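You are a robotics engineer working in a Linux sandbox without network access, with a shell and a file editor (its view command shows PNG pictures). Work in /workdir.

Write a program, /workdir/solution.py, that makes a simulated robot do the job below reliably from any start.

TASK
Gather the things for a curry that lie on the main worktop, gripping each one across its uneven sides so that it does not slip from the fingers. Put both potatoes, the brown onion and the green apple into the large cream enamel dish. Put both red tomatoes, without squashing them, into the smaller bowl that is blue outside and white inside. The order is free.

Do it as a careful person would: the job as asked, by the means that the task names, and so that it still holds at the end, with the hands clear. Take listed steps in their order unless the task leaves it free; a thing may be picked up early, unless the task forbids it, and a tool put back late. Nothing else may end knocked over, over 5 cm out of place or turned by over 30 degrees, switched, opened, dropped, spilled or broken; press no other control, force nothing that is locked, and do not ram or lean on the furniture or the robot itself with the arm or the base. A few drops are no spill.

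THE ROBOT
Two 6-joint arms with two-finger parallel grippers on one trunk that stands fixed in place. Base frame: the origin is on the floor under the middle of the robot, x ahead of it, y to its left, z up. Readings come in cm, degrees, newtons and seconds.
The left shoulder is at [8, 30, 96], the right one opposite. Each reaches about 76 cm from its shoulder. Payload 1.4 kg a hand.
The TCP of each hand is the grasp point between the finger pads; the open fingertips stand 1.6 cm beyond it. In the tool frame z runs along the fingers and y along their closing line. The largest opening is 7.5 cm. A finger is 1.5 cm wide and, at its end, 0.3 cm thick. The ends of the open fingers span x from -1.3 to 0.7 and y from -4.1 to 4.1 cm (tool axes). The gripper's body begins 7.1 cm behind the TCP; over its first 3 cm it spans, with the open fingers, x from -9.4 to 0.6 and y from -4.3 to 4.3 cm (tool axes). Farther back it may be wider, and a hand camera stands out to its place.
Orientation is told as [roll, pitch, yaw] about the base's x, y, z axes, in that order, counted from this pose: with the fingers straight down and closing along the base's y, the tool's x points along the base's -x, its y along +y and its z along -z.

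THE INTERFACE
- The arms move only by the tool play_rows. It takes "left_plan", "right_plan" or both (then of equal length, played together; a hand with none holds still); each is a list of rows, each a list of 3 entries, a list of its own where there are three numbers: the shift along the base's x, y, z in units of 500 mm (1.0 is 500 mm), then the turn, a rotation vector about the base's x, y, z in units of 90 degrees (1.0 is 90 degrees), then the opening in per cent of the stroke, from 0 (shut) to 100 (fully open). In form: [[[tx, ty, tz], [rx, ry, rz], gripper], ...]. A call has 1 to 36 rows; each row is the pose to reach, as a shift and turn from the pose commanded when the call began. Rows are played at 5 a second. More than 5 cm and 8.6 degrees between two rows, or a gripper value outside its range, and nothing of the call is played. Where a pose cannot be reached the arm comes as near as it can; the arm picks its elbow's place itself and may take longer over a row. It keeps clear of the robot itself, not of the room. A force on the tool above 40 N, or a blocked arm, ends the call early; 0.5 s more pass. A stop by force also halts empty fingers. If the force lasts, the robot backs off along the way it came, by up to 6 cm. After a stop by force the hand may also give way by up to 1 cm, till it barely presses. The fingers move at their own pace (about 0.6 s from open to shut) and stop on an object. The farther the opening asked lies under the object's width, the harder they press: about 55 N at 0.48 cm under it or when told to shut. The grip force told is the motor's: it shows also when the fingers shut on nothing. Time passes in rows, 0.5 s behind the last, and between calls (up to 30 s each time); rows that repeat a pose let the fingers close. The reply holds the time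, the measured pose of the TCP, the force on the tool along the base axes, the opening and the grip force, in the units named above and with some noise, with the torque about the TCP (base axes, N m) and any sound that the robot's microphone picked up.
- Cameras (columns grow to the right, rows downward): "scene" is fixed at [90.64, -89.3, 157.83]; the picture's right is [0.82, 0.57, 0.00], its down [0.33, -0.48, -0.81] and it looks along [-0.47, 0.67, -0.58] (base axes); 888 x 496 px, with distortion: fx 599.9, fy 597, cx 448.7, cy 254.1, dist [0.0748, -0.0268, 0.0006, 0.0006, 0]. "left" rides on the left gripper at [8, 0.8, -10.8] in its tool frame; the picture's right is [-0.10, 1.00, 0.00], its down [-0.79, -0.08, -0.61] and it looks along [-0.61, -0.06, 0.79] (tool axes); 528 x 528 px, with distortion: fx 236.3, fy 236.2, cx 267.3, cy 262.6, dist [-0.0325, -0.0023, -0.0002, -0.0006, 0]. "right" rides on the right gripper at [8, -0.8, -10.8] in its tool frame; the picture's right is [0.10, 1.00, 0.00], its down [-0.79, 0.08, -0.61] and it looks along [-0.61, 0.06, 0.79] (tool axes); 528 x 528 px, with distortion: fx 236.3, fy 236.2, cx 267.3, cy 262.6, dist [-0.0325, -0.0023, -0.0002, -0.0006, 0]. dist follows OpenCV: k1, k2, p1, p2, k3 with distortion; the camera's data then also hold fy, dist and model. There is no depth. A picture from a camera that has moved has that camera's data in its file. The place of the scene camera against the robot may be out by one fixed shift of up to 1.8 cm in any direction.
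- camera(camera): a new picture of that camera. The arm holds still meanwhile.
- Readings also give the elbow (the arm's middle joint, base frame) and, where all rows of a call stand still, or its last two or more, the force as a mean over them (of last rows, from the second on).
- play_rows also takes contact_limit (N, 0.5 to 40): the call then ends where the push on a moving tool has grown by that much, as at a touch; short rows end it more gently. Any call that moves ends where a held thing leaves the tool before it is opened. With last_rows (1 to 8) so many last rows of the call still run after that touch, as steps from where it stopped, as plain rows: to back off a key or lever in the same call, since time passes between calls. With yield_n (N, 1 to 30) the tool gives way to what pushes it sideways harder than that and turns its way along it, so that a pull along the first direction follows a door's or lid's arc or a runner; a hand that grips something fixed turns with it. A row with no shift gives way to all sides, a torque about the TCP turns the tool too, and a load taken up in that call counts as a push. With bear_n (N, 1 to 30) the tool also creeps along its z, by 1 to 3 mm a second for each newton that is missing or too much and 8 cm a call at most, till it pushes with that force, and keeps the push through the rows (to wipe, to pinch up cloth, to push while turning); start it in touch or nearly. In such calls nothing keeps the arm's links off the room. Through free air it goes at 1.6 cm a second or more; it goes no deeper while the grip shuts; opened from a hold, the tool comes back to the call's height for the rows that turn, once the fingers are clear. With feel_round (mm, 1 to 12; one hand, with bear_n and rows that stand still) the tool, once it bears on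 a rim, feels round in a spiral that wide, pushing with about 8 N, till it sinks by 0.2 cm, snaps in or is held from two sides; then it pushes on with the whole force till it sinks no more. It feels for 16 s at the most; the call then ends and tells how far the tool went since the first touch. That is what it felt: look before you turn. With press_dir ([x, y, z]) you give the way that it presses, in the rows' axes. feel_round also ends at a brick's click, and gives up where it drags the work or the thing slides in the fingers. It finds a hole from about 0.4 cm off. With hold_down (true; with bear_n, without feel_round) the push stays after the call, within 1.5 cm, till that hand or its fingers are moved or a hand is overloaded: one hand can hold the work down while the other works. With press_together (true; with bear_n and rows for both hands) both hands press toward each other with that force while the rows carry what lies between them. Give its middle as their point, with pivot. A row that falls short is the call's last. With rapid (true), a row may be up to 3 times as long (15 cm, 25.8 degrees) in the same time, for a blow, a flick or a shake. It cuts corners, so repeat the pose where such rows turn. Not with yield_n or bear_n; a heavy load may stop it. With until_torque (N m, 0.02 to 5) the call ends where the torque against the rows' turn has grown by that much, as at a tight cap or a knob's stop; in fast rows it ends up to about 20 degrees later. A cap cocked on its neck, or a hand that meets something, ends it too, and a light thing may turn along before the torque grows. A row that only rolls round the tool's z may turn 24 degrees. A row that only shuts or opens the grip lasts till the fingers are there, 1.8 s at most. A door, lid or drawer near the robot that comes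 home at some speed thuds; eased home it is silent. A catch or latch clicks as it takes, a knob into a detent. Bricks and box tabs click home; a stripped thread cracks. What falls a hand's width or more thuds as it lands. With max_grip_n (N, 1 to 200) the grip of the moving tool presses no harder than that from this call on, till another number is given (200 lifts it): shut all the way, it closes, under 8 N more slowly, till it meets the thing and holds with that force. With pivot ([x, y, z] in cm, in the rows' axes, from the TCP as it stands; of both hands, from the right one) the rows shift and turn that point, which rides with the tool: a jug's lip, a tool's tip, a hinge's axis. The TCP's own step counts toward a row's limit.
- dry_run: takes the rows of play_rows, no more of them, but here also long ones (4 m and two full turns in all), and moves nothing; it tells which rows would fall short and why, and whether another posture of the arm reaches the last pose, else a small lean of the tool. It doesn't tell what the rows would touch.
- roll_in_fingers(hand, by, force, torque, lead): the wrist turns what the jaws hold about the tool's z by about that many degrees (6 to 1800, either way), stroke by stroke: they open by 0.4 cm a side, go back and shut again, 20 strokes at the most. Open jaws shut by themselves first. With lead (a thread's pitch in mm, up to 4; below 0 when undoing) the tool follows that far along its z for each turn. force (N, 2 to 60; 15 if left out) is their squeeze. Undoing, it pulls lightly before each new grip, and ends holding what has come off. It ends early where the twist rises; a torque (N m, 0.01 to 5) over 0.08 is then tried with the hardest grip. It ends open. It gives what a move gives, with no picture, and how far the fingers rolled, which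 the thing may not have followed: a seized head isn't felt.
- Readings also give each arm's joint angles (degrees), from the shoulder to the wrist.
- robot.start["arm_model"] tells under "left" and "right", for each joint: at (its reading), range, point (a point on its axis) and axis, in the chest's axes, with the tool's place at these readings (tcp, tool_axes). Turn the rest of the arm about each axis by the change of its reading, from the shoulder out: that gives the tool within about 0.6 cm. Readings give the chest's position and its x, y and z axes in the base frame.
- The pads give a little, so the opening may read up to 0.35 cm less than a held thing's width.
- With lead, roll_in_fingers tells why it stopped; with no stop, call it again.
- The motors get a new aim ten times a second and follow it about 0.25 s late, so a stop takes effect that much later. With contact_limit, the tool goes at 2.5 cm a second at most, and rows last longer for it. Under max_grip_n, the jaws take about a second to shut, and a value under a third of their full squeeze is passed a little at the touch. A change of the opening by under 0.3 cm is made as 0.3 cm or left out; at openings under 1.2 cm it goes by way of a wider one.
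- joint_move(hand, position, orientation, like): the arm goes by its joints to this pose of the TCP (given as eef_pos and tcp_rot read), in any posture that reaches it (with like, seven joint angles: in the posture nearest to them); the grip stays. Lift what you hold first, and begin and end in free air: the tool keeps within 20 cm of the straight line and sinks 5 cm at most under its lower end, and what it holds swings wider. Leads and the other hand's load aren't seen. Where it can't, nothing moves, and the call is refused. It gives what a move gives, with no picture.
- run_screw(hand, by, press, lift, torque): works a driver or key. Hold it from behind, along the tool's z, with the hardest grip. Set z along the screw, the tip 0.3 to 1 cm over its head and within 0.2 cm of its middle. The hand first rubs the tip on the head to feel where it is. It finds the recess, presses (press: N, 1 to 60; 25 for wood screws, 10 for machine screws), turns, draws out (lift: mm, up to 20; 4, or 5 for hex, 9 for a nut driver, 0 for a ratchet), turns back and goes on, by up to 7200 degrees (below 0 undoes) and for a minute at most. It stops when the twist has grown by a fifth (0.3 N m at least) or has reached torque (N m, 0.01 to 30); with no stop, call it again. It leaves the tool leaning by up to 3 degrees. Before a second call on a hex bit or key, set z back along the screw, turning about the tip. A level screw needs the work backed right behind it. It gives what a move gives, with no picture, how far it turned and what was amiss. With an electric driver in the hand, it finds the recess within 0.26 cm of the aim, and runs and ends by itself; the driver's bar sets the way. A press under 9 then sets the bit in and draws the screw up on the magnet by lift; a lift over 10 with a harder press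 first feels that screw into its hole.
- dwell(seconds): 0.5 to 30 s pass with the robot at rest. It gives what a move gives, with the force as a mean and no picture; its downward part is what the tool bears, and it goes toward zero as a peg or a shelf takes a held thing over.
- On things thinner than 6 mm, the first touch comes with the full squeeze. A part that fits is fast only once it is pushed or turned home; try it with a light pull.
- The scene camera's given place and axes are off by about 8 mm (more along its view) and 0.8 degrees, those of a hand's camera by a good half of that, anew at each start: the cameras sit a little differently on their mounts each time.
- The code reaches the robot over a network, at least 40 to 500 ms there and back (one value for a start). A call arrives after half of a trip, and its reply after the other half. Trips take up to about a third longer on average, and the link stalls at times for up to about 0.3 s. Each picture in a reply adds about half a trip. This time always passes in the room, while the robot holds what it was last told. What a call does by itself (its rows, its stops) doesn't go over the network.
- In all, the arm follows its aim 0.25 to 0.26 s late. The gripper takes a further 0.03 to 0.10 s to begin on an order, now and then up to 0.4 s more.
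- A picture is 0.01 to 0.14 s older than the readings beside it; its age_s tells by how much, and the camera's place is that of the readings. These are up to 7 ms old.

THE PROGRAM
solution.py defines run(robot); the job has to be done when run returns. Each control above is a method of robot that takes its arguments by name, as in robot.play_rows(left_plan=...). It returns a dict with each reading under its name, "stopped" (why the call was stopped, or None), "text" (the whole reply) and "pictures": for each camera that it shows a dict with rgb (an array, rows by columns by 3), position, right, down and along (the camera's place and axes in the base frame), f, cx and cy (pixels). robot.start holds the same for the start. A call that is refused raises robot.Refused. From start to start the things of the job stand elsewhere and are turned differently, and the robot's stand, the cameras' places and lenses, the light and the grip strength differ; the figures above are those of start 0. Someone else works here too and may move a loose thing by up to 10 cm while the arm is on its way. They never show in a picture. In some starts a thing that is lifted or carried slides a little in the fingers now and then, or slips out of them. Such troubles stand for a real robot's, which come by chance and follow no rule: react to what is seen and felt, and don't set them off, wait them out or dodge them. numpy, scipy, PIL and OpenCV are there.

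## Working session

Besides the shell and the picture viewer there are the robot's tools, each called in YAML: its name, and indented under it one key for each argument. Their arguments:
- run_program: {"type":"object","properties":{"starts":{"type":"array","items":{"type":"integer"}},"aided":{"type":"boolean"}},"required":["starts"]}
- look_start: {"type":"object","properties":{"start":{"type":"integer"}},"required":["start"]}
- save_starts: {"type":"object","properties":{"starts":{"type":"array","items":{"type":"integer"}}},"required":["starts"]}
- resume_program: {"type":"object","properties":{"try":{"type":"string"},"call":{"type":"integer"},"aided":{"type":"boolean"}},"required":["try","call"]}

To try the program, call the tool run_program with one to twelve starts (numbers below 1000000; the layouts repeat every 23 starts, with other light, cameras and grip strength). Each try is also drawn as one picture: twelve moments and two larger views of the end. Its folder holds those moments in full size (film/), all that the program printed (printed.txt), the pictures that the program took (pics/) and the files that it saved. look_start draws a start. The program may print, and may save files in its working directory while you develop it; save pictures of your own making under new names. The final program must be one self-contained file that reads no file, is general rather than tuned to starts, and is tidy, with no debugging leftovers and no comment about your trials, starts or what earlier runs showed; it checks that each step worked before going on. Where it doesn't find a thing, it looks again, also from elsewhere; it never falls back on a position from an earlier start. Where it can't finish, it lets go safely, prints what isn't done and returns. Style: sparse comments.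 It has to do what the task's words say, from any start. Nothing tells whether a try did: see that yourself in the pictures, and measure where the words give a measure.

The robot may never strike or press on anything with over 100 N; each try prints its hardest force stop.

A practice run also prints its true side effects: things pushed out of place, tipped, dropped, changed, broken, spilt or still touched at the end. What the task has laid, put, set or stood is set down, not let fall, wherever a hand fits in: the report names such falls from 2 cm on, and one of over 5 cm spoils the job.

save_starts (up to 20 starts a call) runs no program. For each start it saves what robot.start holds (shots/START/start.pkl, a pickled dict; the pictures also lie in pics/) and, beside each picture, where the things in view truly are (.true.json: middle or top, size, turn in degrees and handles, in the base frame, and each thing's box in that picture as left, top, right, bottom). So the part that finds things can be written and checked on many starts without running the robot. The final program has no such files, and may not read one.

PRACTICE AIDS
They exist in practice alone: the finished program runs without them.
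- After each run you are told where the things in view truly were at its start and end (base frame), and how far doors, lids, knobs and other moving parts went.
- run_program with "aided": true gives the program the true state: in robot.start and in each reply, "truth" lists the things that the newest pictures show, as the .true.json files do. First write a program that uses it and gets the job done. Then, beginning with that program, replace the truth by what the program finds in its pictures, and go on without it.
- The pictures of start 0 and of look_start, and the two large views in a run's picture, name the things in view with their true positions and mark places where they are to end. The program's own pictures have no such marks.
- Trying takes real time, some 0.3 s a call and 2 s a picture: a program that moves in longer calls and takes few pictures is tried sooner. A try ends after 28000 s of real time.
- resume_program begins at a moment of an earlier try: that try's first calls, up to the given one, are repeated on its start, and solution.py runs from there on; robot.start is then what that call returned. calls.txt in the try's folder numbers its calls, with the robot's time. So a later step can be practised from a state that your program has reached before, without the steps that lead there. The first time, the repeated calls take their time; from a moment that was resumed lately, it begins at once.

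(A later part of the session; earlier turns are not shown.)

```bash
cd /workdir && cat parts/p5.py parts/p6.py
```

```text
# ---------------------------------------------------------------- arms

FULL_OPENING = 7.5
FIRM_GRIP, SOFT_GRIP = 22, 5
FRICTION_LAG = np.array([0.22, 0.5, 0.35, 0.22, 0.15, 0.3])
SWING_PLAY = 0.4
WOBBLE = variances(0.15, 0.15, 0.15, 0.25, 0.25, 0.25)
CLEAR_HEIGHT = WORKTOP + 9.5


class Setback(Exception):
    """A step did not work out."""


def along(corners, spacing=0.9):
    corners = np.array(corners, float)
    return np.concatenate([np.linspace(a, b, int(length(b - a) / spacing) + 1, endpoint=False)
                           for a, b in zip(corners, corners[1:])] + [corners[-1:]])


@functools.lru_cache(maxsize=None)
def hand_spheres(hand, opening):
    """Middles (tool axes) and radii of spheres that outline the fingers, the body and the camera."""
    finger = np.r_[along([[-9, 1.3, -5.8], [-4.4, 1, -2.8], [-0.5, 0.25, 1.5], [0.65, 0.25, 1.6], [0.65, 0.75, -1.1],
                          [0.65, 2.4, -5], [0.65, 2.55, -6.8], [-4, 2.55, -6.8], [-9, 1.3, -6.8]], 1.1),
                   [[-1.5, 1.3, -2.5], [-1.2, 2.4, -5], [-3.2, 2.4, -5.2], [0.65, 0, -2], [0.65, 0, -4.5]]]
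    finger = finger + [0, opening / 2, 0]
    body = np.r_[along([[0.65, -5, -6.8], [0.65, 5, -6.8]], 1.3),
                 along([[-9, -4.3, -9.5], [0.6, -4.3, -9.5], [0.6, 4.3, -9.5], [-9, 4.3, -9.5]], 2.5)]
    stick = along([[0, 0.3 * SIDE[hand], -12], [7, 0.8 * SIDE[hand], -12]])
    shell = np.r_[finger, finger * [1, -1, 1], body]
    return (np.r_[shell, stick, [[8.8, 0.9 * SIDE[hand], -11.8]]],
            np.r_[np.zeros(len(shell)), np.full(len(stick), 0.5), 1.7])


def above(hand, p, axes, height):
    """A pose on the way down to p, axes: in line with the gap of the fingers, leaning out to stay within reach."""
    closing = axes[..., 1]
    way = unit(UP - closing * closing[..., 2:])
    out = (p - arm_base(hand)) * [1, 1, 0]
    lean = np.cross(unit(out), UP) * np.degrees(height / length(out))[..., None]
    return p + way * min(height, 4) + UP * max(height - 4, 0), rot(lean) @ axes


class Arm:
    """One arm and its camera. Its part of the belief: joint offsets, play of the first joint, passing wobble."""

    def __init__(self, robot, belief, hand):
        self.robot, self.belief, self.name = robot, belief, hand
        self.reply = robot.start
        p, axes = read_pose(self.reply, hand)
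        given = View(self.reply["pictures"][hand])
        self.mount = self.given_mount = axes.T @ (given.origin - p), axes.T @ given.axes
        self.white = None
        self.joints = self.aim = joints_for(hand, p, axes)[0]
        self.sag, self.lag, self.trend, self.slack = np.zeros(6), FRICTION_LAG, np.zeros(6), 0.0
        self.opening = FULL_OPENING
        self.load = self.load_place = self.load_attitude = self.load_width = None
        self.slots = np.r_[belief.add(np.zeros(6), self.offset_spread()),
                           belief.add([0.7 * SWING_PLAY], variances(0.2)), belief.add(np.zeros(6), WOBBLE)]

    def offset_spread(self):
        p, axes = pose_for(self.name, self.joints)
        moved = [pose_for(self.name, self.joints + step) for step in np.eye(6)]
        to_joints = np.linalg.inv(np.array([np.r_[m[0] - p, turn_between(axes, m[1])] for m in moved]).T)
        return to_joints @ variances(0.5, 0.5, 0.5, 2.8, 2.8, 2.8) @ to_joints.T + 0.4**2 * np.eye(6)

    def true_pose(self, error):
        joints = self.joints + error[:6]
        joints[0] -= error[6] * self.slack
        p, axes = pose_for(self.name, joints)
        return p + error[7:10], rot(error[10:]) @ axes

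    def camera_pose(self, error):
        p, axes = self.true_pose(error)
        return p + axes @ self.mount[0], axes @ self.mount[1]

    @property
    def error(self):
        return self.belief.mean[self.slots]

    @property
    def pose(self):
        return self.true_pose(self.error)

    @property
    def width(self):
        return self.reply[self.name + "_width"]

    @property
    def squeeze(self):
        return self.reply[self.name + "_grip_force"]

    def view(self, picture):
        view = View(picture)
        view.balance(self.white)
        axes = view.axes @ self.given_mount[1].T
        self.note(view.origin - axes @ self.given_mount[0], axes)
        view.origin, view.axes = self.mount
        finger = np.r_[FINGER_OUTLINE, [[-9, 0.2, -6], [-9, 2.6, -7], [0.6, 2.6, -7]]] + [0, self.width / 2, 0]
        view.hide(finger)
        view.hide(finger * [1, -1, 1])
        view.hide(np.array(list(itertools.product((0.7, -9), (-5.5, 5.5), (-6.3, -13)))))
        return view

    def note(self, p, axes):
        joints = joints_for(self.name, p, axes)[0]
        before = pose_for(self.name, self.joints)
        keep = np.exp(-(length(p - before[0]) + 0.3 * length(turn_between(before[1], axes))) / 20)
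        self.belief.fade(self.slots[7:], keep, (1 - keep**2) * WOBBLE)
        self.slack = float(np.clip(self.slack + (joints[0] - self.joints[0]) / SWING_PLAY, -1, 1))
        self.joints = joints

    def motor_angles(self, p, axes):
        error = self.error
        joints = joints_for(self.name, p - error[7:10], rot(-error[10:]) @ axes)[0] - error[:6]
        swing = joints[0] - (self.joints[0] - error[6] * self.slack)
        joints[0] += error[6] * np.clip(self.slack + 2 * np.sign(swing) * (swing / 0.15)**2, -1, 1)
        return joints

    def play(self, aims, **options):
        """Play joint aims as rows; gives why the call was stopped, or None."""
        p0, axes0 = pose_for(self.name, self.aim)
        rows = []
        for aim in aims:
            p, axes = pose_for(self.name, aim)
            rows.append([((p - p0) / 50).tolist(), (turn_between(axes0, axes) / 90).tolist(),
                         float(np.clip(100 * self.opening / FULL_OPENING, 0, 100))])
        try:
            self.reply = self.robot.play_rows(**{self.name + "_plan": rows}, **options)
        except self.robot.Refused as refusal:
            return str(refusal)
        self.note(*read_pose(self.reply, self.name))
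        stopped = self.reply["stopped"]
        if not stopped and "out of reach" in self.reply["text"]:
            stopped = "out of reach"
        self.aim = self.joints + self.sag if stopped else aims[-1]
        return stopped

    def drive(self, path, step):
        """Run through motor angles, easing in and out and leading each joint by its friction."""
        path = np.array([self.joints, *path])
        poses = [pose_for(self.name, q) for q in path]
        gaps = [max(length(b[0] - a[0]) / step, length(turn_between(a[1], b[1])) / 4.5, 1e-6)
                for a, b in zip(poses, poses[1:])]
        progress = np.r_[0, np.cumsum(gaps)]
        count = int(np.ceil(progress[-1])) + 1
        t = np.arange(1, count + 1) / count
        rows = np.stack([np.interp(t * t * (3 - 2 * t) * progress[-1], progress, q) for q in path.T], 1)
        aims = []
        for before, row in zip([self.joints, *rows], rows):
            self.trend = np.clip(self.trend + 4 * (row - before) / self.lag, -1, 1)
            aims.append(row + self.trend * self.lag + self.sag)
        aims.append(aims[-1])
        for first in range(0, len(aims), 36):
            stopped = self.play(aims[first:first + 36])
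            if stopped:
                return stopped
        return None

    def go(self, poses, step=2.0, tolerance=None):
        """Move through nearby poses in free air, and home in on the last one if a tolerance is given."""
        path = [self.motor_angles(*pose) for pose in poses]
        self.run(path, step)
        for _ in range(2 if tolerance else 0):
            if length(self.pose[0] - poses[-1][0]) < tolerance:
                break
            self.run([self.motor_angles(*poses[-1])], step)

    def run(self, path, step):
        stopped = self.drive(path, step)
        short = length(pose_for(self.name, path[-1])[0] - pose_for(self.name, self.joints)[0])
        if stopped or short > 3.5:
            raise Setback(f"the {self.name} arm stopped short ({stopped or 'held back'})")
        miss = np.clip(path[-1] - self.joints, -1, 1)
        self.sag = np.clip(self.sag + 0.35 * miss, -3, 3)
        self.lag = np.clip(self.lag + 0.2 * miss * self.trend, 0.5 * FRICTION_LAG, 2 * FRICTION_LAG)
        if self.load and not self.holds():
            raise Setback(f"the {self.load.kind} has left the fingers")

    def lowest(self, p, axes):
        middles, radii = hand_spheres(self.name, FULL_OPENING)
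        if self.load:
            middles, radii = np.r_[middles, [self.load_place]], np.r_[radii, 3.0]
        return (p[2] + middles @ axes[2] - radii).min()

    def clear_height(self, p, axes):
        """How far above a pose the hand and its load pass over everything."""
        return next((h for h in np.arange(0, 20, 0.5) if self.lowest(*above(self.name, p, axes, h)) > CLEAR_HEIGHT), 20)

    def rise(self):
        p, axes = self.pose
        height = self.clear_height(p, axes)
        if height > 1:
            self.go([above(self.name, p, axes, h) for h in np.linspace(0, height + 0.5, 7)[1:]], 1.4)

    def swing_to(self, p, axes):
        """Long move by the joints, with the shoulder raised wherever the hand would dip too low."""
        def lowest(q):
            return self.lowest(*pose_for(self.name, q + self.error[:6]))

        start, goal = self.joints, self.motor_angles(p, axes)
        floor = min(CLEAR_HEIGHT, lowest(start), lowest(goal))
        path = [start + f * (goal - start) for f in np.linspace(0, 1, 13)[1:]]
        for q in path[:-1]:
            for _ in range(60):
                if lowest(q) > floor - 0.2:
                    break
                q[1] -= 0.3
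        self.run(path, 2.6)

    def open_to(self, opening):
        self.opening = opening
        for _ in range(3):
            if self.width < opening - 0.15:
                self.play([self.aim] * 3)

    def close_to(self, opening, force):
        self.opening = opening
        self.play([self.aim] * 6, max_grip_n=force)

    def grip(self, thing):
        width = 2 * PRODUCE[thing.kind][0][1]
        if thing.kind == "tomato":
            # Asking for little less than its width keeps the squeeze low even where the force limit is passed.
            for opening in width - np.array([0.4, 0.7, 1.0, 1.3, 1.6]):
                self.close_to(opening, SOFT_GRIP)
                if self.squeeze > 0.6 * SOFT_GRIP:
                    break
        else:
            self.close_to(0.0, FIRM_GRIP)
        if not (-1.8 < self.width - width < 1.2 and self.squeeze > 1.5):
            raise Setback(f"the fingers did not close on the sides of the {thing.kind}")
        p, axes = self.pose
        self.load, self.load_width, thing.held = thing, self.width, True
        self.load_place, self.load_attitude = (thing.place - p) @ axes * [1, 0, 1], axes.T @ thing.attitude

    def holds(self):
        return bool(self.load) and self.width > self.load_width - 1.6 and self.squeeze > 1.0

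    def find_load(self, view):
        """Check on the load and follow it as it slides, then mask it out. The view is in tool axes."""
        kind, offset = self.load.kind, self.load_place - view.origin
        mask, surface = view.mask(kind), skin(kind) @ self.load_attitude.T
        outward = unit(np.cross([0, 1, 0], offset))
        planes = np.concatenate([np.zeros((0, 3))] + [view.tangents(*edge)[1] for edge in view.outlines(kind, mask)])
        slides = []
        for side in (1, -1):
            facing = planes[side * planes @ outward > 0.75]
            slide = -(facing @ offset + extent(kind, facing @ self.load_attitude)) / (facing @ outward)
            slide = slide[(slide > -1.2) & (slide < 2)]
            slides.append(np.median(slide) if len(slide) > 25 else None)
        # A like colour behind its lower edge or a gleam on its upper one can only overstate the slide.
        lower, upper = slides
        if lower is not None:
            self.load_place = self.load_place + outward * (lower if upper is None else min(lower, max(upper, 0)))
        view.hide(self.load_place + 1.15 * surface)
        return sample(mask, view.project(self.load_place + 0.7 * surface)).mean() > 0.2

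    def lower_load(self):
        """Sink step by step until the load rests on whatever is under it."""
        p, axes = self.pose
        drop = (p + axes @ self.load_place)[2] - WORKTOP - PRODUCE[self.load.kind][1]
        for depth in np.arange(0.8, drop + 0.4, 0.8):
            goal = above(self.name, p, axes, -depth)
            if self.drive([self.motor_angles(*goal)], 1.0) or self.pose[0][2] > goal[0][2] + 1.2:
                break

    def let_go(self, opening):
        thing, self.load = self.load, None
        p, axes = self.pose
        x, y, _ = axes @ self.load_attitude[:, 0]
        place = p + axes @ self.load_place
        place[2] = min(place[2], WORKTOP + PRODUCE[thing.kind][1] + 1.5)
        thing.held = False
        thing.expect(place, np.degrees(np.arctan2(y, x)), 1.5, 1.0)
        self.open_to(opening)


# ---------------------------------------------------------------- planning

EASY, WORKABLE = 9.0, 40.0
NUDGE = 0.5
# Edges of a finger pad in tool axes: outward normal and distance from the TCP.
PAD_EDGES = np.array([[1, 0, 0, 0.7], [0, 0, 1, 1.6], [-0.739, 0, 0.674, 1.364]])


class Plan:
    """A pose of the hand that goes with the believed place of a thing."""

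    def __init__(self, arm, anchor, p, axes, cost, values):
        self.arm, self.anchor, self.offset, self.axes = arm, anchor, p - anchor.place, axes
        self.cost, self.values = cost, values
        self.height = arm.clear_height(p, axes)

    def pose(self, height):
        return above(self.arm.name, self.anchor.place + self.offset, self.axes, height)

    def way(self, start, end):
        return [self.pose(h) for h in np.linspace(start, end, 6)[1:]]

    def is_below_hand(self):
        (p, axes), (goal, goal_axes) = self.arm.pose, self.pose(self.height)
        return length((goal - p)[:2]) < 1.3 and length(turn_between(axes, goal_axes)) < 8


def excess(value, limit, scale):
    return np.maximum(value - limit, 0) / scale


def optimise(rate, low, high, former=None):
    """Random search that narrows down; rate gives poses and costs. A former plan stays unless clearly beaten."""
    rng = np.random.default_rng(0)
    low, high = np.array(low, float), np.array(high, float)
    values = rng.uniform(low, high, (1500, len(low)))
    for scale in (0.15, 0.1, 0.06, 0.04, 0.02, 0.01):
        best = values[np.argsort(rate(values)[2])[:12]]
        tried = best[rng.integers(12, size=300)] + rng.normal(size=(300, len(low))) * scale * (high - low)
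        values = np.r_[best, np.clip(tried, low, high)]
    if former:
        values[0] = former.values
    p, axes, costs = rate(values)
    choice = 0 if former and costs[0] < 1.1 * costs.min() + 0.4 else costs.argmin()
    return p[choice], axes[choice], costs[choice], values[choice]


def strain(arm, p, axes):
    joints, span = joints_for(arm.name, p, axes)
    wrist = np.abs(joints - arm.error[:6])[..., 3:]
    return excess(span, 49.3, 0.8)**4 + (excess(wrist, np.array([79, 75, 108]), 3.5)**4).sum(-1)


def detour(arm, axes):
    return (length(turn_between(arm.pose[1], axes)) / 150)**2


def distance_to(thing, points):
    """Distance from a thing, counting the space under it as part of it."""
    local = points - thing.place
    if thing.kind in PRODUCE:
        local[..., 2] = np.maximum(local[..., 2], 0)
        scaled = local @ thing.attitude / PRODUCE[thing.kind][0]
        size = length(scaled)
        return size * (size - 1) / (length(scaled / PRODUCE[thing.kind][0]) + 1e-9)
    wall = VESSELS[thing.kind]
    out, up = length(local[..., :2]), local[..., 2] + wall[-1, 1]
    normals = unit(np.diff(wall, axis=0))[:, ::-1] * [-1, 1]
    inside = np.min([(out - r) * n[0] + (up - h) * n[1] for (r, h), n in zip(wall, normals)], 0)
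    beyond, over = out - wall[-1, 0], local[..., 2]
    return np.where(over > 0, np.hypot(beyond, over), np.maximum(inside, beyond)) - HALF_WALL


def top_of(thing, points):
    """Height of a thing's upper surface under the given points."""
    local = points - thing.place
    if thing.kind in VESSELS:
        return WORKTOP + np.interp(length(local[..., :2]), *VESSELS[thing.kind].T, right=-HALF_WALL) + HALF_WALL
    sizes = np.array(PRODUCE[thing.kind][0]) - NUDGE
    rest = 1 - length((local @ thing.attitude / sizes)[..., :2])**2
    return np.where(rest > 0, thing.place[2] + sizes[2] * np.sqrt(np.abs(rest)), WORKTOP)


def crowding(world, arm, p, axes, opening, but):
    """Cost of coming down to these poses close to other things or to the arm's limits."""
    middles, radii = hand_spheres(arm.name, opening)
    cost = strain(arm, *above(arm.name, p, axes, 11)) / 3
    room = np.inf
    for height in (0, 3):
        at, facing = above(arm.name, p, axes, height)
        cost = cost + strain(arm, at, facing) / 3
        points = at[:, None] + middles @ facing.transpose(0, 2, 1)
        gaps = points[..., 2] - WORKTOP
        for thing in world.obstacles(but):
            if length(thing.place - at).min() < 32:
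                gaps = np.minimum(gaps, distance_to(thing, points) + (0.8 if thing.goal and thing.done else 0))
        room = np.minimum(room, (gaps - radii + 0.45 * (middles[:, 2] > -3)).min(1))
    return cost + excess(-room, -1.3, 0.55)**4 + excess(-room, -2.5, 4)**2


def plan_grasp(world, arm, thing, former=None):
    """Pads on the sides of the thing, across its narrow way, with both touches well inside the pads."""
    sizes = np.array(PRODUCE[thing.kind][0])

    def rate(values):
        veer, tilt, roll, x, z = values.T
        axes = tool_axes(bearing(arm.name, thing.place) + veer, tilt, roll - veer)
        middle = np.c_[x, 0 * x, z]
        p = thing.place - np.einsum("nij,nj->ni", axes, middle)
        closing = axes[..., 1] @ thing.attitude
        touch = closing * sizes**2 / extent(thing.kind, closing)[:, None] @ thing.attitude.T
        touch = np.einsum("nij,ni->nj", axes, touch)
        margin = np.min([(PAD_EDGES[:, 3] - at @ PAD_EDGES[:, :3].T).min(1) for at in (middle + touch, middle - touch)], 0)
        cost = excess(-margin, -1.4, 0.5)**2 + (closing[:, 2] / 0.2)**2 + (closing[:, 0] * (sizes[0] - sizes[1]) / 0.3)**2
        cost += ((tilt - (0 if thing.kind == 'tomato' else 30)) / 30)**2 + (veer / 70)**2 + (roll / 130)**2 + detour(arm, axes)
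        return p, axes, cost + crowding(world, arm, p, axes, FULL_OPENING, thing)

    return Plan(arm, thing, *optimise(rate, [-70, 0, -115, -1.5, -1.5], [70, 62, 115, 0.4, 1.0], former))


def plan_release(world, arm, target, opening, former=None):
    """A low place at a spot or in a vessel that leaves room for what is still to come."""
    thing = arm.load
    surface = skin(thing.kind) @ arm.load_attitude.T
    under = [t for t in world.obstacles() if t in world.vessels or length(t.place - target.place) < 13]
    to_come = any(t.goal is target and t is not thing and not t.done for t in world.produce)
    away = unit((target.place - arm_base(arm.name)) * [1, 1, 0])
    limit = VESSELS[target.kind][-1, 0] - 4 if target in world.vessels else 0.5

    def rate(values):
        veer, tilt, roll, x, y, gap = values.T
        axes = tool_axes(bearing(arm.name, target.place) + veer, tilt, roll - veer)
        aside = np.c_[x, y, 0 * x]
        middle = target.place + aside
        points = middle[:, None] + surface @ axes.transpose(0, 2, 1)
        middle[:, 2] += gap + np.max([(top_of(t, points) - points[..., 2]).max(1) for t in under], 0)
        p = middle - axes @ arm.load_place
        raised = middle[:, 2] - WORKTOP - PRODUCE[thing.kind][1]
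        cost = (gap / 0.5)**2 + excess(raised, 0.8, 0.8)**2 + excess(length(aside), limit, 0.4)**2
        if to_come:
            cost += 0.8 * excess(-length(aside), -0.7 * limit, 1) + 0.25 * (limit - aside @ away)
        cost += (axes[:, 2, 1] / 0.5)**2 + (veer / 70)**2 + (tilt / 90)**2 + detour(arm, axes)
        return p, axes, cost + crowding(world, arm, p, axes, opening, thing)

    return Plan(arm, target, *optimise(rate, [-50, 0, -100, -limit - 1, -limit - 1, 0],
                                       [50, 75, 100, limit + 1, limit + 1, 3], former))


def plan_view(arm, point, side):
    """A pose from which the hand's camera looks steeply down on a point, rolled to the given side."""
    def rate(values):
        axes = tool_axes(bearing(arm.name, point) + values[:, 3], values[:, 4], side * values[:, 5] - values[:, 3])
        p = point * [1, 1, 0] + values[:, :3]
        sight = point - p - axes @ arm.mount[0]
        off_axis = np.degrees(np.arccos((unit(sight) * (axes @ arm.mount[1] @ [0, -0.42, 0.9])).sum(1)))
        cost = 8 * (1 + unit(sight)[:, 2]) + (off_axis / 25)**2 + ((length(sight) - 27) / 8)**2
        return p, axes, cost + (values[:, 3] / 40)**2 + (values[:, 5] / 150)**2 + 5 * strain(arm, p, axes)

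    return optimise(rate, [-30, -25, CLEAR_HEIGHT + 8, -30, 0, 30], [5, 25, CLEAR_HEIGHT + 20, 30, 50, 95])[:2]


def outlook(hand, inward):
    """A pose in front of the worktop from which the hand's camera overlooks it."""
    heading = -inward * SIDE[hand]
    return arm_base(hand) + about(2, heading) @ [31, 0, 16], tool_axes(heading, 27, 0)
```

```bash
cd /workdir && cat parts/p7.py; cat dev/build.sh dev/wrap.py dev/sub.py dev/show.py dev/lib.py
```

```text
# ---------------------------------------------------------------- the job

MOST_TRIES = 8


class Job:
    def __init__(self, robot):
        self.robot = robot
        self.belief = Belief()
        self.world = World(self.belief)
        self.scene = SceneCamera(self.belief, robot.start["pictures"]["scene"])
        self.arms = [Arm(robot, self.belief, hand) for hand in SIDE]
        self.spots = []

    def picture(self, camera):
        return self.robot.camera(camera=camera.name)["pictures"][camera.name]

    def look(self, camera):
        """Take a picture and give the things that it showed, a hand's own load among them."""
        view = camera.view(self.picture(camera))
        carried = [camera.load] if camera.load and camera.find_load(view) else []
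        return carried + self.world.observe(camera, view)

    def prepare(self):
        self.look(self.scene)
        for arm in self.arms:
            p, axes = arm.pose
            base = arm_base(arm.name)
            drawn_in = base + unit((p - base) * [1, 1, 0]) * 27 + 3 * UP
            arm.go([(at, axes) for at in np.linspace(p, drawn_in, 7)[1:]])
            views = []
            for inward in (30, 0):
                arm.swing_to(*outlook(arm.name, inward))
                views.append(View(self.picture(arm)))
            arm.white = np.median(np.concatenate([view.worktop_colours() for view in views]), 0)
            arm.mount = calibrate_mount(views, *read_pose(arm.reply, arm.name), arm.width)
            self.sweep(arm, (0, 30, 10))

    def sweep(self, arm, directions):
        shown = []
        for inward in directions:
            self.travel(arm, *outlook(arm.name, inward))
            shown += self.look(arm)
        return shown

    def park(self, arm):
        p, axes = outlook(arm.name, 0)
        if length(arm.pose[0] - p) > 7:
            arm.rise()
            arm.swing_to(p, axes)

    def travel(self, arm, p, axes):
        for other in self.arms:
            if other is not arm:
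                self.park(other)
        arm.rise()
        arm.swing_to(p, axes)

    def hover(self, arm, target, make_plan):
        """Go above the planned pose, look, and plan again from there until the plan holds."""
        plan = None
        for attempt in range(6):
            plan = make_plan(plan)
            if plan.cost > WORKABLE * (arm.load or target).tries:
                raise Setback(f"the {arm.name} hand has no good way to the {target.kind}")
            if attempt and plan.is_below_hand():
                return plan
            self.travel(arm, *plan.pose(plan.height))
            shown = self.look(self.scene) + self.look(arm)
            if target not in shown + self.spots:
                self.look_for(arm, target)
        raise Setback(f"the {arm.name} hand did not settle above the {target.kind}")

    def pick(self, arm, thing):
        plan = self.hover(arm, thing, lambda former: plan_grasp(self.world, arm, thing, former))
        planned = thing.place
        for start, end in ((plan.height, 5), (5, 2.5), (2.5, 0)):
            arm.go(plan.way(start, end), 1.2, 0.3)
            if thing not in self.look(arm) and thing not in self.look(self.scene) and end:
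                raise Setback(f"lost sight of the {thing.kind}")
            if length(thing.place - planned) > 1.5:
                raise Setback(f"the {thing.kind} has moved")
            if length(arm.pose[0] - plan.pose(end)[0]) > 0.3:
                arm.go([plan.pose(end)], 1.0, 0.3)
        arm.grip(thing)
        arm.rise()
        self.look(arm)

    def put(self, arm, target):
        opening = round(min(FULL_OPENING, arm.width + 1.0), 1)
        plan = self.hover(arm, target, lambda former: plan_release(self.world, arm, target, opening, former))
        arm.go(plan.way(plan.height, 0), 1.0)
        if length(arm.pose[0] - plan.pose(0)[0]) > 0.3:
            arm.go([plan.pose(0)])
        self.look(arm)  # DEV
        arm.let_go(opening)

    def deliver(self, arm):
        """Set the load down in its vessel or, failing that, on the worktop within reach of the vessel's arm."""
        thing = arm.load
        nearest = self.arm_for(thing.goal)
        spots = sorted(self.spots, key=lambda s: max(length(s.place - arm_base(a.name)) for a in (arm, nearest)))
        spots = [s for s in spots if all(distance_to(t, s.place) > 4.5 for t in self.world.obstacles())]
        for target in [thing.goal] * 3 * (arm is nearest) + spots:
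            try:
                return self.put(arm, target)
            except Setback:
                if not arm.holds():
                    raise
                thing.tries += 1
        raise Setback(f"found no place for the {thing.kind}")

    def withdraw(self, arm):
        """Leave the hand empty, open and above everything."""
        if arm.holds():
            arm.lower_load()
        if arm.load:
            arm.let_go(FULL_OPENING)
        if arm.squeeze > 1.0:
            arm.open_to(FULL_OPENING)
        arm.rise()
        arm.open_to(FULL_OPENING)

    def look_down(self, arm, point, things):
        """Look at a point from above, from either side, until these things have been seen."""
        for thing in things:
            thing.unsettle()
        for side in (1, -1):
            self.travel(arm, *plan_view(arm, point, side * SIDE[arm.name]))
            self.look(arm)
            self.look(self.scene)
            if all(t.seen for t in things):
                return True
        return False

    def look_around(self, things):
        """Look over the whole worktop and into both vessels until these things have been seen."""
        for arm in self.arms:
            self.park(arm)
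        self.look(self.scene)
        for arm in self.arms:
            if not all(t.seen for t in things):
                self.sweep(arm, (-35, 0, 30))
        for vessel in self.world.vessels:
            if vessel.known and not all(t.seen for t in things):
                self.look_down(self.arm_for(vessel), vessel.place, [t for t in things if not t.seen])

    def look_for(self, arm, thing):
        if not self.look_down(arm, thing.place, [thing]):
            thing.known = False
            self.look_around([thing])
        if not thing.known:
            raise Setback(f"the {thing.kind} is nowhere to be seen")

    def follow_up(self, arm, thing):
        """See where a thing and its neighbours have come to lie."""
        vessel = next((v for v in self.world.vessels if v.surrounds(thing.place)), None)
        self.look_down(arm, (vessel or thing).place, self.world.contents(vessel) if vessel else [thing])
        if not thing.seen:
            hidden, thing.known = thing.done, False
            self.look_around([thing])
            thing.known |= hidden

    def arm_for(self, vessel):
        return min(self.arms, key=lambda arm: length(vessel.place - arm_base(arm.name)))

    def choose(self, waiting):
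        """The first thing that is easy to take, or else the best of the rest, with either arm."""
        options = []
        for thing in sorted(waiting, key=lambda t: t.tries // 2):
            nearest = self.arm_for(thing.goal)
            for arm in sorted(self.arms, key=lambda a: a is not nearest):
                cost = plan_grasp(self.world, arm, thing).cost + 2 * EASY * (arm is not nearest)
                if cost < EASY:
                    return arm, thing
                options.append((cost + EASY * thing.tries, arm, thing))
        return min(options, key=lambda option: option[0])[1:]

    def waiting(self):
        return [t for t in self.world.produce if t.known and t.goal.known and not t.done and t.tries < MOST_TRIES]

    def work(self):
        self.prepare()
        self.look_around(self.world.missing())
        self.spots = [Spot(t.place) for t in self.waiting()]
        while self.waiting():
            arm, thing = self.choose(self.waiting())
            thing.tries += 1
            with going_on():
                self.pick(arm, thing)
                self.deliver(arm)
            with going_on():
                self.withdraw(arm)
                if thing.known:
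                    self.follow_up(arm, thing)
                if not self.waiting():
                    self.look_around([t for t in self.world.produce if not t.seen])

    def finish(self):
        for arm in self.arms:
            with going_on():
                self.withdraw(arm)
                self.park(arm)
        for thing in self.world.produce:
            if not thing.done:
                print(f"Not done: the {thing.kind} is not in the {thing.goal.kind}.")
            elif not thing.seen:
                print(f"Not confirmed: the {thing.kind} was put into the {thing.goal.kind} but is hidden there.")


@contextlib.contextmanager
def going_on():
    try:
        yield
    except Setback as setback:
        print(f"Setback: {setback}.")


def run(robot):
    job = Job(robot)
    try:
        with going_on():
            job.work()
    finally:
        job.finish()
cd /workdir; cat parts/p*.py > solution.py; [ "$1" = final ] || cat dev/wrap.py >> solution.py; python3 -c "import ast;ast.parse(open('solution.py').read())"; wc -l solution.py


# ---- DEV ----
import pickle, traceback, sys
class Rec:
    def __init__(s, robot):
        s.r = robot; s.start = robot.start; s.Refused = robot.Refused; s.log = [("start", {}, s.slim(robot.start))]
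    def slim(s, o):
        o = dict(o); o["pictures"] = {k: dict(p, rgb=cv2.imencode(".png", np.asarray(p["rgb"]))[1]) for k, p in o.get("pictures", {}).items()}
        return o
    def __getattr__(s, n):
        f = getattr(s.r, n)
        def g(**k):
            o = f(**k); s.log.append((n, k, s.slim(o))); return o
        return g
TRACE = []
def say(*a): TRACE.append(" ".join(str(x) for x in a))
def instrument(count):
    np.set_printoptions(suppress=True, precision=2, linewidth=190)
    def wrap(owner, name, after):
        f = getattr(owner, name) if owner else globals()[name]
        def g(*a, **k):
            r = f(*a, **k); after(r, *a, **k); return r
        setattr(owner, name, g) if owner else globals().__setitem__(name, g)
    def looked(r, job, cam):
        say(count(), "look", cam.name, " ".join(f"{t.kind[:2]}{t.place.round(1)}" + (f"{job.belief.mean[t.slots[3]]:.0f}" if t.kind == "potato" else "") for t in r if not t.held), f"LOAD {cam.load in r} {cam.load_place}" if cam.load else "")
    def played(r, arm, aims, *a, **k):
        h = arm.name; o = arm.reply
        say(count(), f"  t{o['time']:.0f} {h[0]} n{len(aims)} at", arm.pose[0], "w", arm.width, o[h + "_grip_force"], "F", o[h + "_contact_force"], r or "", *[l for l in o["text"].split("\n") if "sound" in l.lower()])
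    def planned(pl, world, arm, thing, *a, **k):
        p, ax = pl.pose(0); q, span = joints_for(arm.name, p, ax)
        say("PLAN", arm.name, thing.kind, f"c{pl.cost:.1f} tilt{np.degrees(np.arccos(min(1,-ax[2,2]))):.0f} slope{np.degrees(np.arcsin(ax[2,1])):.0f} q456 {q[3:].round()} span{span:.1f} h{pl.height} p{p}", f"load at {p + ax @ arm.load_place - thing.place * [1, 1, 0]}" if arm.load else f"c{(thing.place - p) @ ax}")
    wrap(Job, "look", looked); wrap(Arm, "play", played); wrap(None, "plan_grasp", planned); wrap(None, "plan_release", planned)
    wrap(Setback, "__init__", lambda r, e, *a: say(count(), "SETBACK", *a))
_run = run
def run(robot):
    robot = Rec(robot); instrument(lambda: len(robot.log) - 1)
    try: _run(robot)
    except Exception: traceback.print_exc(file=sys.stdout)
    finally:
        pickle.dump(robot.log, open("log.pkl", "wb")); open("trace.txt", "w").write("\n".join(TRACE) + "\n")
def sub(f,*pairs):
    s=open(f).read()
    for a,b in pairs:
        assert a in s,(f,a)
        s=s.replace(a,b)
    open(f,'w').write(s)
def between(f,a,b,new):
    s=open(f).read(); i=s.index(a); j=s.index(b,i) if b else len(s)
    open(f,'w').write(s[:i]+new+s[j:])
import sys,pickle,cv2; sys.path.insert(0,'dev')
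from mont import mont
ims=[];lab=[]
for a in sys.argv[3:]:
    if not a.isdigit(): L=pickle.load(open(f'runs/{a}/log.pkl','rb')); run=a; continue
    for k,p in L[int(a)][2]['pictures'].items(): ims.append(cv2.imdecode(p['rgb'],1)[...,::-1]); lab.append(f'{run} {a} {k}')
cv2.imwrite('pics/show.png',mont(ims,int(sys.argv[1]),float(sys.argv[2]),lab))
import sys,pickle,glob,json,time; sys.path.insert(0,'dev')
from mont import mont
for _f in sorted(glob.glob('parts/p*.py')): exec(compile(open(_f).read(),_f,'exec'))
np.set_printoptions(suppress=True,precision=2,linewidth=190)
NM={'enamel dish':'dish','porridge bowl':'bowl'}
def truth_of(T,t):
    c=[x for x in T if NM.get(x['name'],x['name'])==t.kind]
    return min(c,key=lambda x:length(np.array(x['centre'][:2])-t.place[:2])) if c else None
def report(W,T,shown=None):
    E=[(t,t.place[:2]-truth_of(T,t)['centre'][:2]) for t in W.obstacles()]
    m=np.median([e for _,e in E],0)
    return f'{m} '+' '.join((t.kind[:2].upper() if shown is None or t in shown else t.kind[:2])+f"{length(e-m):.1f}"+(f"/{(W.belief.mean[t.slots[3]]-truth_of(T,t)['yaw']+90)%180-90:.0f}" if t.kind=='potato' else '') for t,e in E)+' MISSING '*(len(E)<8)+' '.join(t.kind for t in W.vessels+W.produce if not t.known)
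```

```bash
cd /workdir && ls runs/008_start14; grep -n SETBACK runs/008_start14/trace.txt | head -20; cat runs/008_start14/printed.txt | head -40; sed -n '1,20p' runs/008_start14/trace.txt | cut -c1-220
```

```text
calls.txt
film
film.png
log.pkl
pics
printed.txt
solution.py
trace.txt
126:109 SETBACK the right hand did not settle above the dish
151:127 SETBACK the right hand did not settle above the dish
176:145 SETBACK the right hand did not settle above the dish
232:189 SETBACK the right hand did not settle above the dish
257:207 SETBACK the right hand did not settle above the dish
282:225 SETBACK the right hand did not settle above the dish
404:324 SETBACK the right arm stopped short (held back)
408:325 SETBACK the right arm stopped short (held back)
410:326 SETBACK the right arm stopped short (held back)
414:327 SETBACK the right arm stopped short (held back)
416:328 SETBACK the right arm stopped short (held back)
420:329 SETBACK the right arm stopped short (held back)
422:330 SETBACK the right arm stopped short (held back)
426:331 SETBACK the right arm stopped short (held back)
428:332 SETBACK the right arm stopped short (held back)
430:333 SETBACK the right arm stopped short (held back)
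Setback: the right arm stopped short (held back).
Setback: the right arm stopped short (held back).
Setback: the right arm stopped short (held back).
Setback: the right arm stopped short (held back).
Setback: the right arm stopped short (held back).
Setback: the right arm stopped short (held back).
Setback: the right arm stopped short (held back).
Setback: the right arm stopped short (held back).
Setback: the right arm stopped short (held back).
Setback: the right arm stopped short (held back).
Not confirmed: the onion was put into the dish but is hidden there.
Not done: the apple is not in the dish.
1 look scene po[ 61.3 -45.3  92. ]158 po[ 47.6 -34.2  92. ]95 ap[57.7 -1.8 93.1] to[47.7  1.2 92.4] to[53.8 37.4 92.4] on[ 48.4 -11.6  92.4] di[ 65.  -21.5  97.5] bo[61.2 12.4 95.5] 
2   t4 l n9 at [33.04 30.06 98.95] w 7.5 0.0 F [0.0, 0.2, -2.0] 
3   t7 l n12 at [ 32.78  14.52 112.06] w 7.5 0.0 F [-0.3, 0.1, -3.0] 
5   t10 l n9 at [ 36.88  29.98 112.26] w 7.5 0.0 F [-2.5, -1.1, -1.7] 
7   t14 r n13 at [ 30.05 -56.01 103.06] w 7.5 0.1 F [0.5, -0.4, -2.1] 
8   t18 r n14 at [ 37.05 -30.11 112.11] w 7.5 0.1 F [1.7, -0.7, 0.5] 
9   t19 l n3 at [ 37.06  30.16 111.94] w 7.5 0.1 F [0.0, -1.7, 1.8] 
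10 look left to[49.4  2.2 92.4] to[56.  38.8 92.4] ap[59.5 -1.  93.1] on[ 50.  -10.6  92.4] di[ 66.5 -20.9  97.5] bo[63.1 13.3 95.5] 
11   t23 l n9 at [ 32.77  14.57 112.04] w 7.5 0.1 F [3.5, -0.5, 4.0] 
12 look left to[49.5  2.  92.4] ap[59.6 -1.1 93.1] on[ 50.1 -10.8  92.3] to[56.  38.7 92.4] po[ 49.2 -33.8  92. ]93 di[ 66.7 -21.1  97.5] bo[63.2 13.3 95.5] 
13   t25 l n7 at [ 36.48  24.62 111.8 ] w 7.5 0.1 F [-3.7, 0.3, -3.5] 
14 look left to[56.  38.9 92.4] po[ 62.7 -45.   92. ]158 to[49.5  2.1 92.4] ap[59.7 -1.1 93.1] on[ 50.2 -10.8  92.3] po[ 49.2 -33.8  92. ]90 di[ 66.7 -21.1  97.5] bo[63.2 13.3 95.5] 
15   t29 r n9 at [ 33.   -29.86  99.11] w 7.5 0.1 F [1.9, -1.1, 2.7] 
16   t32 r n10 at [ 32.79 -14.42 111.93] w 7.5 0.1 F [0.0, -0.3, -0.7] 
18   t35 r n9 at [ 37.02 -30.03 112.11] w 7.5 0.0 F [-1.3, 1.4, -0.9] 
20   t37 r n3 at [ 37.09 -30.18 111.95] w 7.5 0.1 F [-4.4, 0.5, -5.9] 
21 look right to[49.4  2.2 92.4] on[ 50.  -10.6  92.3] ap[59.4 -1.  93.1] po[ 48.9 -33.5  92. ]84 po[ 62.5 -44.7  92. ]163 di[ 66.5 -20.9  97.5] bo[63.  13.4 95.5] 
22   t41 r n10 at [ 32.85 -14.69 111.87] w 7.5 0.0 F [3.6, 0.8, 2.6] 
23 look right po[ 48.3 -33.3  92. ]80 ap[59.1 -0.9 93.1] to[49.1  2.4 92.5] on[ 49.6 -10.4  92.3] di[ 66.1 -20.9  97.5] bo[62.8 13.4 95.5] 
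24   t44 r n7 at [ 36.53 -24.61 112.14] w 7.5 0.0 F [-2.7, 0.6, -2.6] 
```

```bash
cd /workdir && n=$(grep -n SETBACK runs/008_start19/trace.txt | head -1 | cut -d: -f1); sed -n "$((n-22)),$((n+30))p" runs/008_start19/trace.txt | cut -c1-260
```

```text
101 look scene to[53.1 15.6 92.4] ap[58.7  3.4 93.2] on[ 65.  -16.   93.5] po[ 69.9 -12.4  92.9]154 po[ 71.8 -18.1  93.7]-160 di[ 67.7 -15.6  97.5] 
102 look right ap[58.7  3.4 93.2] to[53.1 15.6 92.4] to[58.1 41.7 92.4] bo[65.4 17.3 95.5] 
PLAN right apple c0.5 tilt46 slope1 q456 [32. -9. -9.] span49.1 h9.5 p[58.65  3.44 92.36] c[-0.6  -0.   -0.56]
103   t176 r n7 at [58.92  3.44 98.04] w 7.5 0.1 F [-1.5, -0.4, 0.2] 
104   t177 r n3 at [58.58  3.39 97.16] w 7.5 0.0 F [2.4, 1.7, 1.5] 
105 look right ap[58.7  3.4 93.2] to[53.1 15.6 92.4] to[58.1 41.7 92.4] 
106   t179 r n4 at [58.73  3.4  94.9 ] w 7.5 0.1 F [-5.2, -2.1, -0.6] 
107 look right to[53.1 15.6 92.4] ap[58.7  3.4 93.2] 
108   t180 r n5 at [58.73  3.48 92.72] w 7.5 0.1 F [-4.9, -2.5, 0.0] 
109   t182 r n3 at [58.73  3.47 92.41] w 7.5 0.0 F [-6.0, -3.5, -1.8] 
110 look right to[53.2 15.6 92.4] 
111 look scene po[ 72.  -18.   93.6]-158 on[ 65.1 -15.9  93.5] po[ 70.  -12.3  92.9]152 di[ 67.7 -15.5  97.5] bo[65.3 17.3 95.5] 
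112   t184 r n6 at [58.76  3.51 92.44] w 7.05 17.7 F [-5.6, -3.5, 0.0] 
113   t187 r n10 at [ 58.52   3.23 100.67] w 7.05 17.3 F [-7.4, -4.1, -6.8] 
114 look right to[53.2 15.6 92.4] to[58.2 41.8 92.4] LOAD True [-0.44 -0.   -0.56]
PLAN right dish c11.7 tilt56 slope-26 q456 [11.  6. 36.] span45.2 h7.5 p[ 67.9  -21.73  95.62] load at [-0.11 -6.08 96.24]
115   t191 r n4 at [ 58.29   2.88 101.95] w 7.05 17.7 F [-9.1, -5.1, -5.8] 
116   t194 r n12 at [ 66.57 -20.34 101.7 ] w 7.05 17.4 F [6.4, 1.6, 1.1] 
117 look scene to[58.  41.9 92.4] po[ 72.1 -18.   93.6]-156 on[ 65.1 -15.9  93.5] di[ 67.7 -15.5  97.5] 
118 look right to[57.8 41.7 92.4] LOAD True [-0.45  0.   -0.56]
PLAN right dish c12.3 tilt56 slope-26 q456 [11.  6. 36.] span45.1 h8.0 p[ 67.92 -21.75  95.2 ] load at [-0.11 -6.08 95.83]
119   t198 r n9 at [ 69.3  -22.04  98.54] w 7.05 17.8 F [-3.4, -1.1, 3.7] 
119 SETBACK the right arm stopped short (held back)
PLAN right dish c11.4 tilt53 slope-20 q456 [22. 14. 36.] span47.1 h7.0 p[ 68.06 -21.59  95.67] load at [ 0.07 -5.99 96.33]
119   t198 r n6 at [ 69.3  -22.04  98.54] w 7.05 17.8 F [-3.4, -1.1, 3.7] row 1 steps farther than a row can; nothing moved
119 SETBACK the right arm stopped short (row 1 steps farther than a row can; nothing moved)
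PLAN right dish c11.4 tilt53 slope-20 q456 [22. 14. 36.] span47.1 h7.0 p[ 68.06 -21.59  95.67] load at [ 0.07 -5.99 96.33]
119   t198 r n6 at [ 69.3  -22.04  98.54] w 7.05 17.8 F [-3.4, -1.1, 3.7] row 1 steps farther than a row can; nothing moved
119 SETBACK the right arm stopped short (row 1 steps farther than a row can; nothing moved)
PLAN right worktop c0.3 tilt6 slope-2 q456 [75.  0. 19.] span48.4 h9.5 p[ 50.05 -26.29  92.65] load at [-0.3  -0.32 93.26]
119   t198 r n6 at [ 69.3  -22.04  98.54] w 7.05 17.8 F [-3.4, -1.1, 3.7] row 1 steps farther than a row can; nothing moved
119 SETBACK the right arm stopped short (row 1 steps farther than a row can; nothing moved)
PLAN right worktop c0.3 tilt20 slope-0 q456 [55.  1.  4.] span45.6 h9.5 p[ 49.6  -13.69  92.55] load at [-0.38 -0.11 93.23]
119   t198 r n6 at [ 69.3  -22.04  98.54] w 7.05 17.8 F [-3.4, -1.1, 3.7] row 1 steps farther than a row can; nothing moved
119 SETBACK the right arm stopped short (row 1 steps farther than a row can; nothing moved)
PLAN right worktop c0.3 tilt6 slope-6 q456 [76. -1. 87.] span48.8 h9.5 p[ 52.44 -44.53  92.78] load at [-0.13  0.25 93.34]
119   t198 r n6 at [ 69.3  -22.04  98.54] w 7.05 17.8 F [-3.4, -1.1, 3.7] row 1 steps farther than a row can; nothing moved
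119 SETBACK the right arm stopped short (row 1 steps farther than a row can; nothing moved)
PLAN right worktop c0.4 tilt44 slope0 q456 [34.  3.  3.] span49.1 h9.5 p[58.21  2.45 92.44] load at [ 0.11 -0.39 93.15]
119   t198 r n6 at [ 69.3  -22.04  98.54] w 7.05 17.8 F [-3.4, -1.1, 3.7] row 1 steps farther than a row can; nothing moved
119 SETBACK the right arm stopped short (row 1 steps farther than a row can; nothing moved)
119 SETBACK found no place for the apple
120   t204 r n3 at [ 69.64 -22.36  98.56] w 7.05 17.4 F [-6.8, -1.1, 0.7] 
121   t205 r n4 at [ 70.04 -22.68  98.2 ] w 7.05 17.4 F [-9.4, -1.9, 0.7] 
122   t206 r n4 at [ 70.34 -22.65  97.49] w 7.05 17.9 F [-3.3, 0.1, 0.6] 
123   t208 r n4 at [ 70.41 -22.57  97.06] w 7.05 17.2 F [-7.5, 0.2, 0.7] 
124   t209 r n3 at [ 70.44 -22.6   97.  ] w 7.5 0.2 F [-8.2, 0.7, 0.0] 
125   t211 r n7 at [ 69.43 -20.74 104.08] w 7.5 0.0 F [-2.9, -0.2, -3.3] 
126   t218 r n33 at [ 60.81 -21.15 111.73] w 7.5 0.1 F [1.0, 0.0, -0.9] 
127 look right ap[ 68.4 -21.7  95.1] po[ 70.  -12.3  92.9]155 on[ 64.8 -16.2  93.3] po[ 72.8 -16.8  93.6]-177 di[ 67.8 -15.5  97.5] 
128 look scene to[53.1 15.6 92.4] ap[ 68.  -21.5  95.7] po[ 69.9 -12.3  92.9]155 di[ 67.8 -15.5  97.5] 
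PLAN left tomato c0.9 tilt16 slope-0 q456 [67. -1. -1.] span49.1 h9.0 p[52.79 15.74 92.37] c[-0.36 -0.    0.05]
PLAN left tomato c0.9 tilt16 slope-0 q456 [67. -1. -1.] span49.1 h9.0 p[52.79 15.74 92.37] c[-0.36 -0.    0.05]
```

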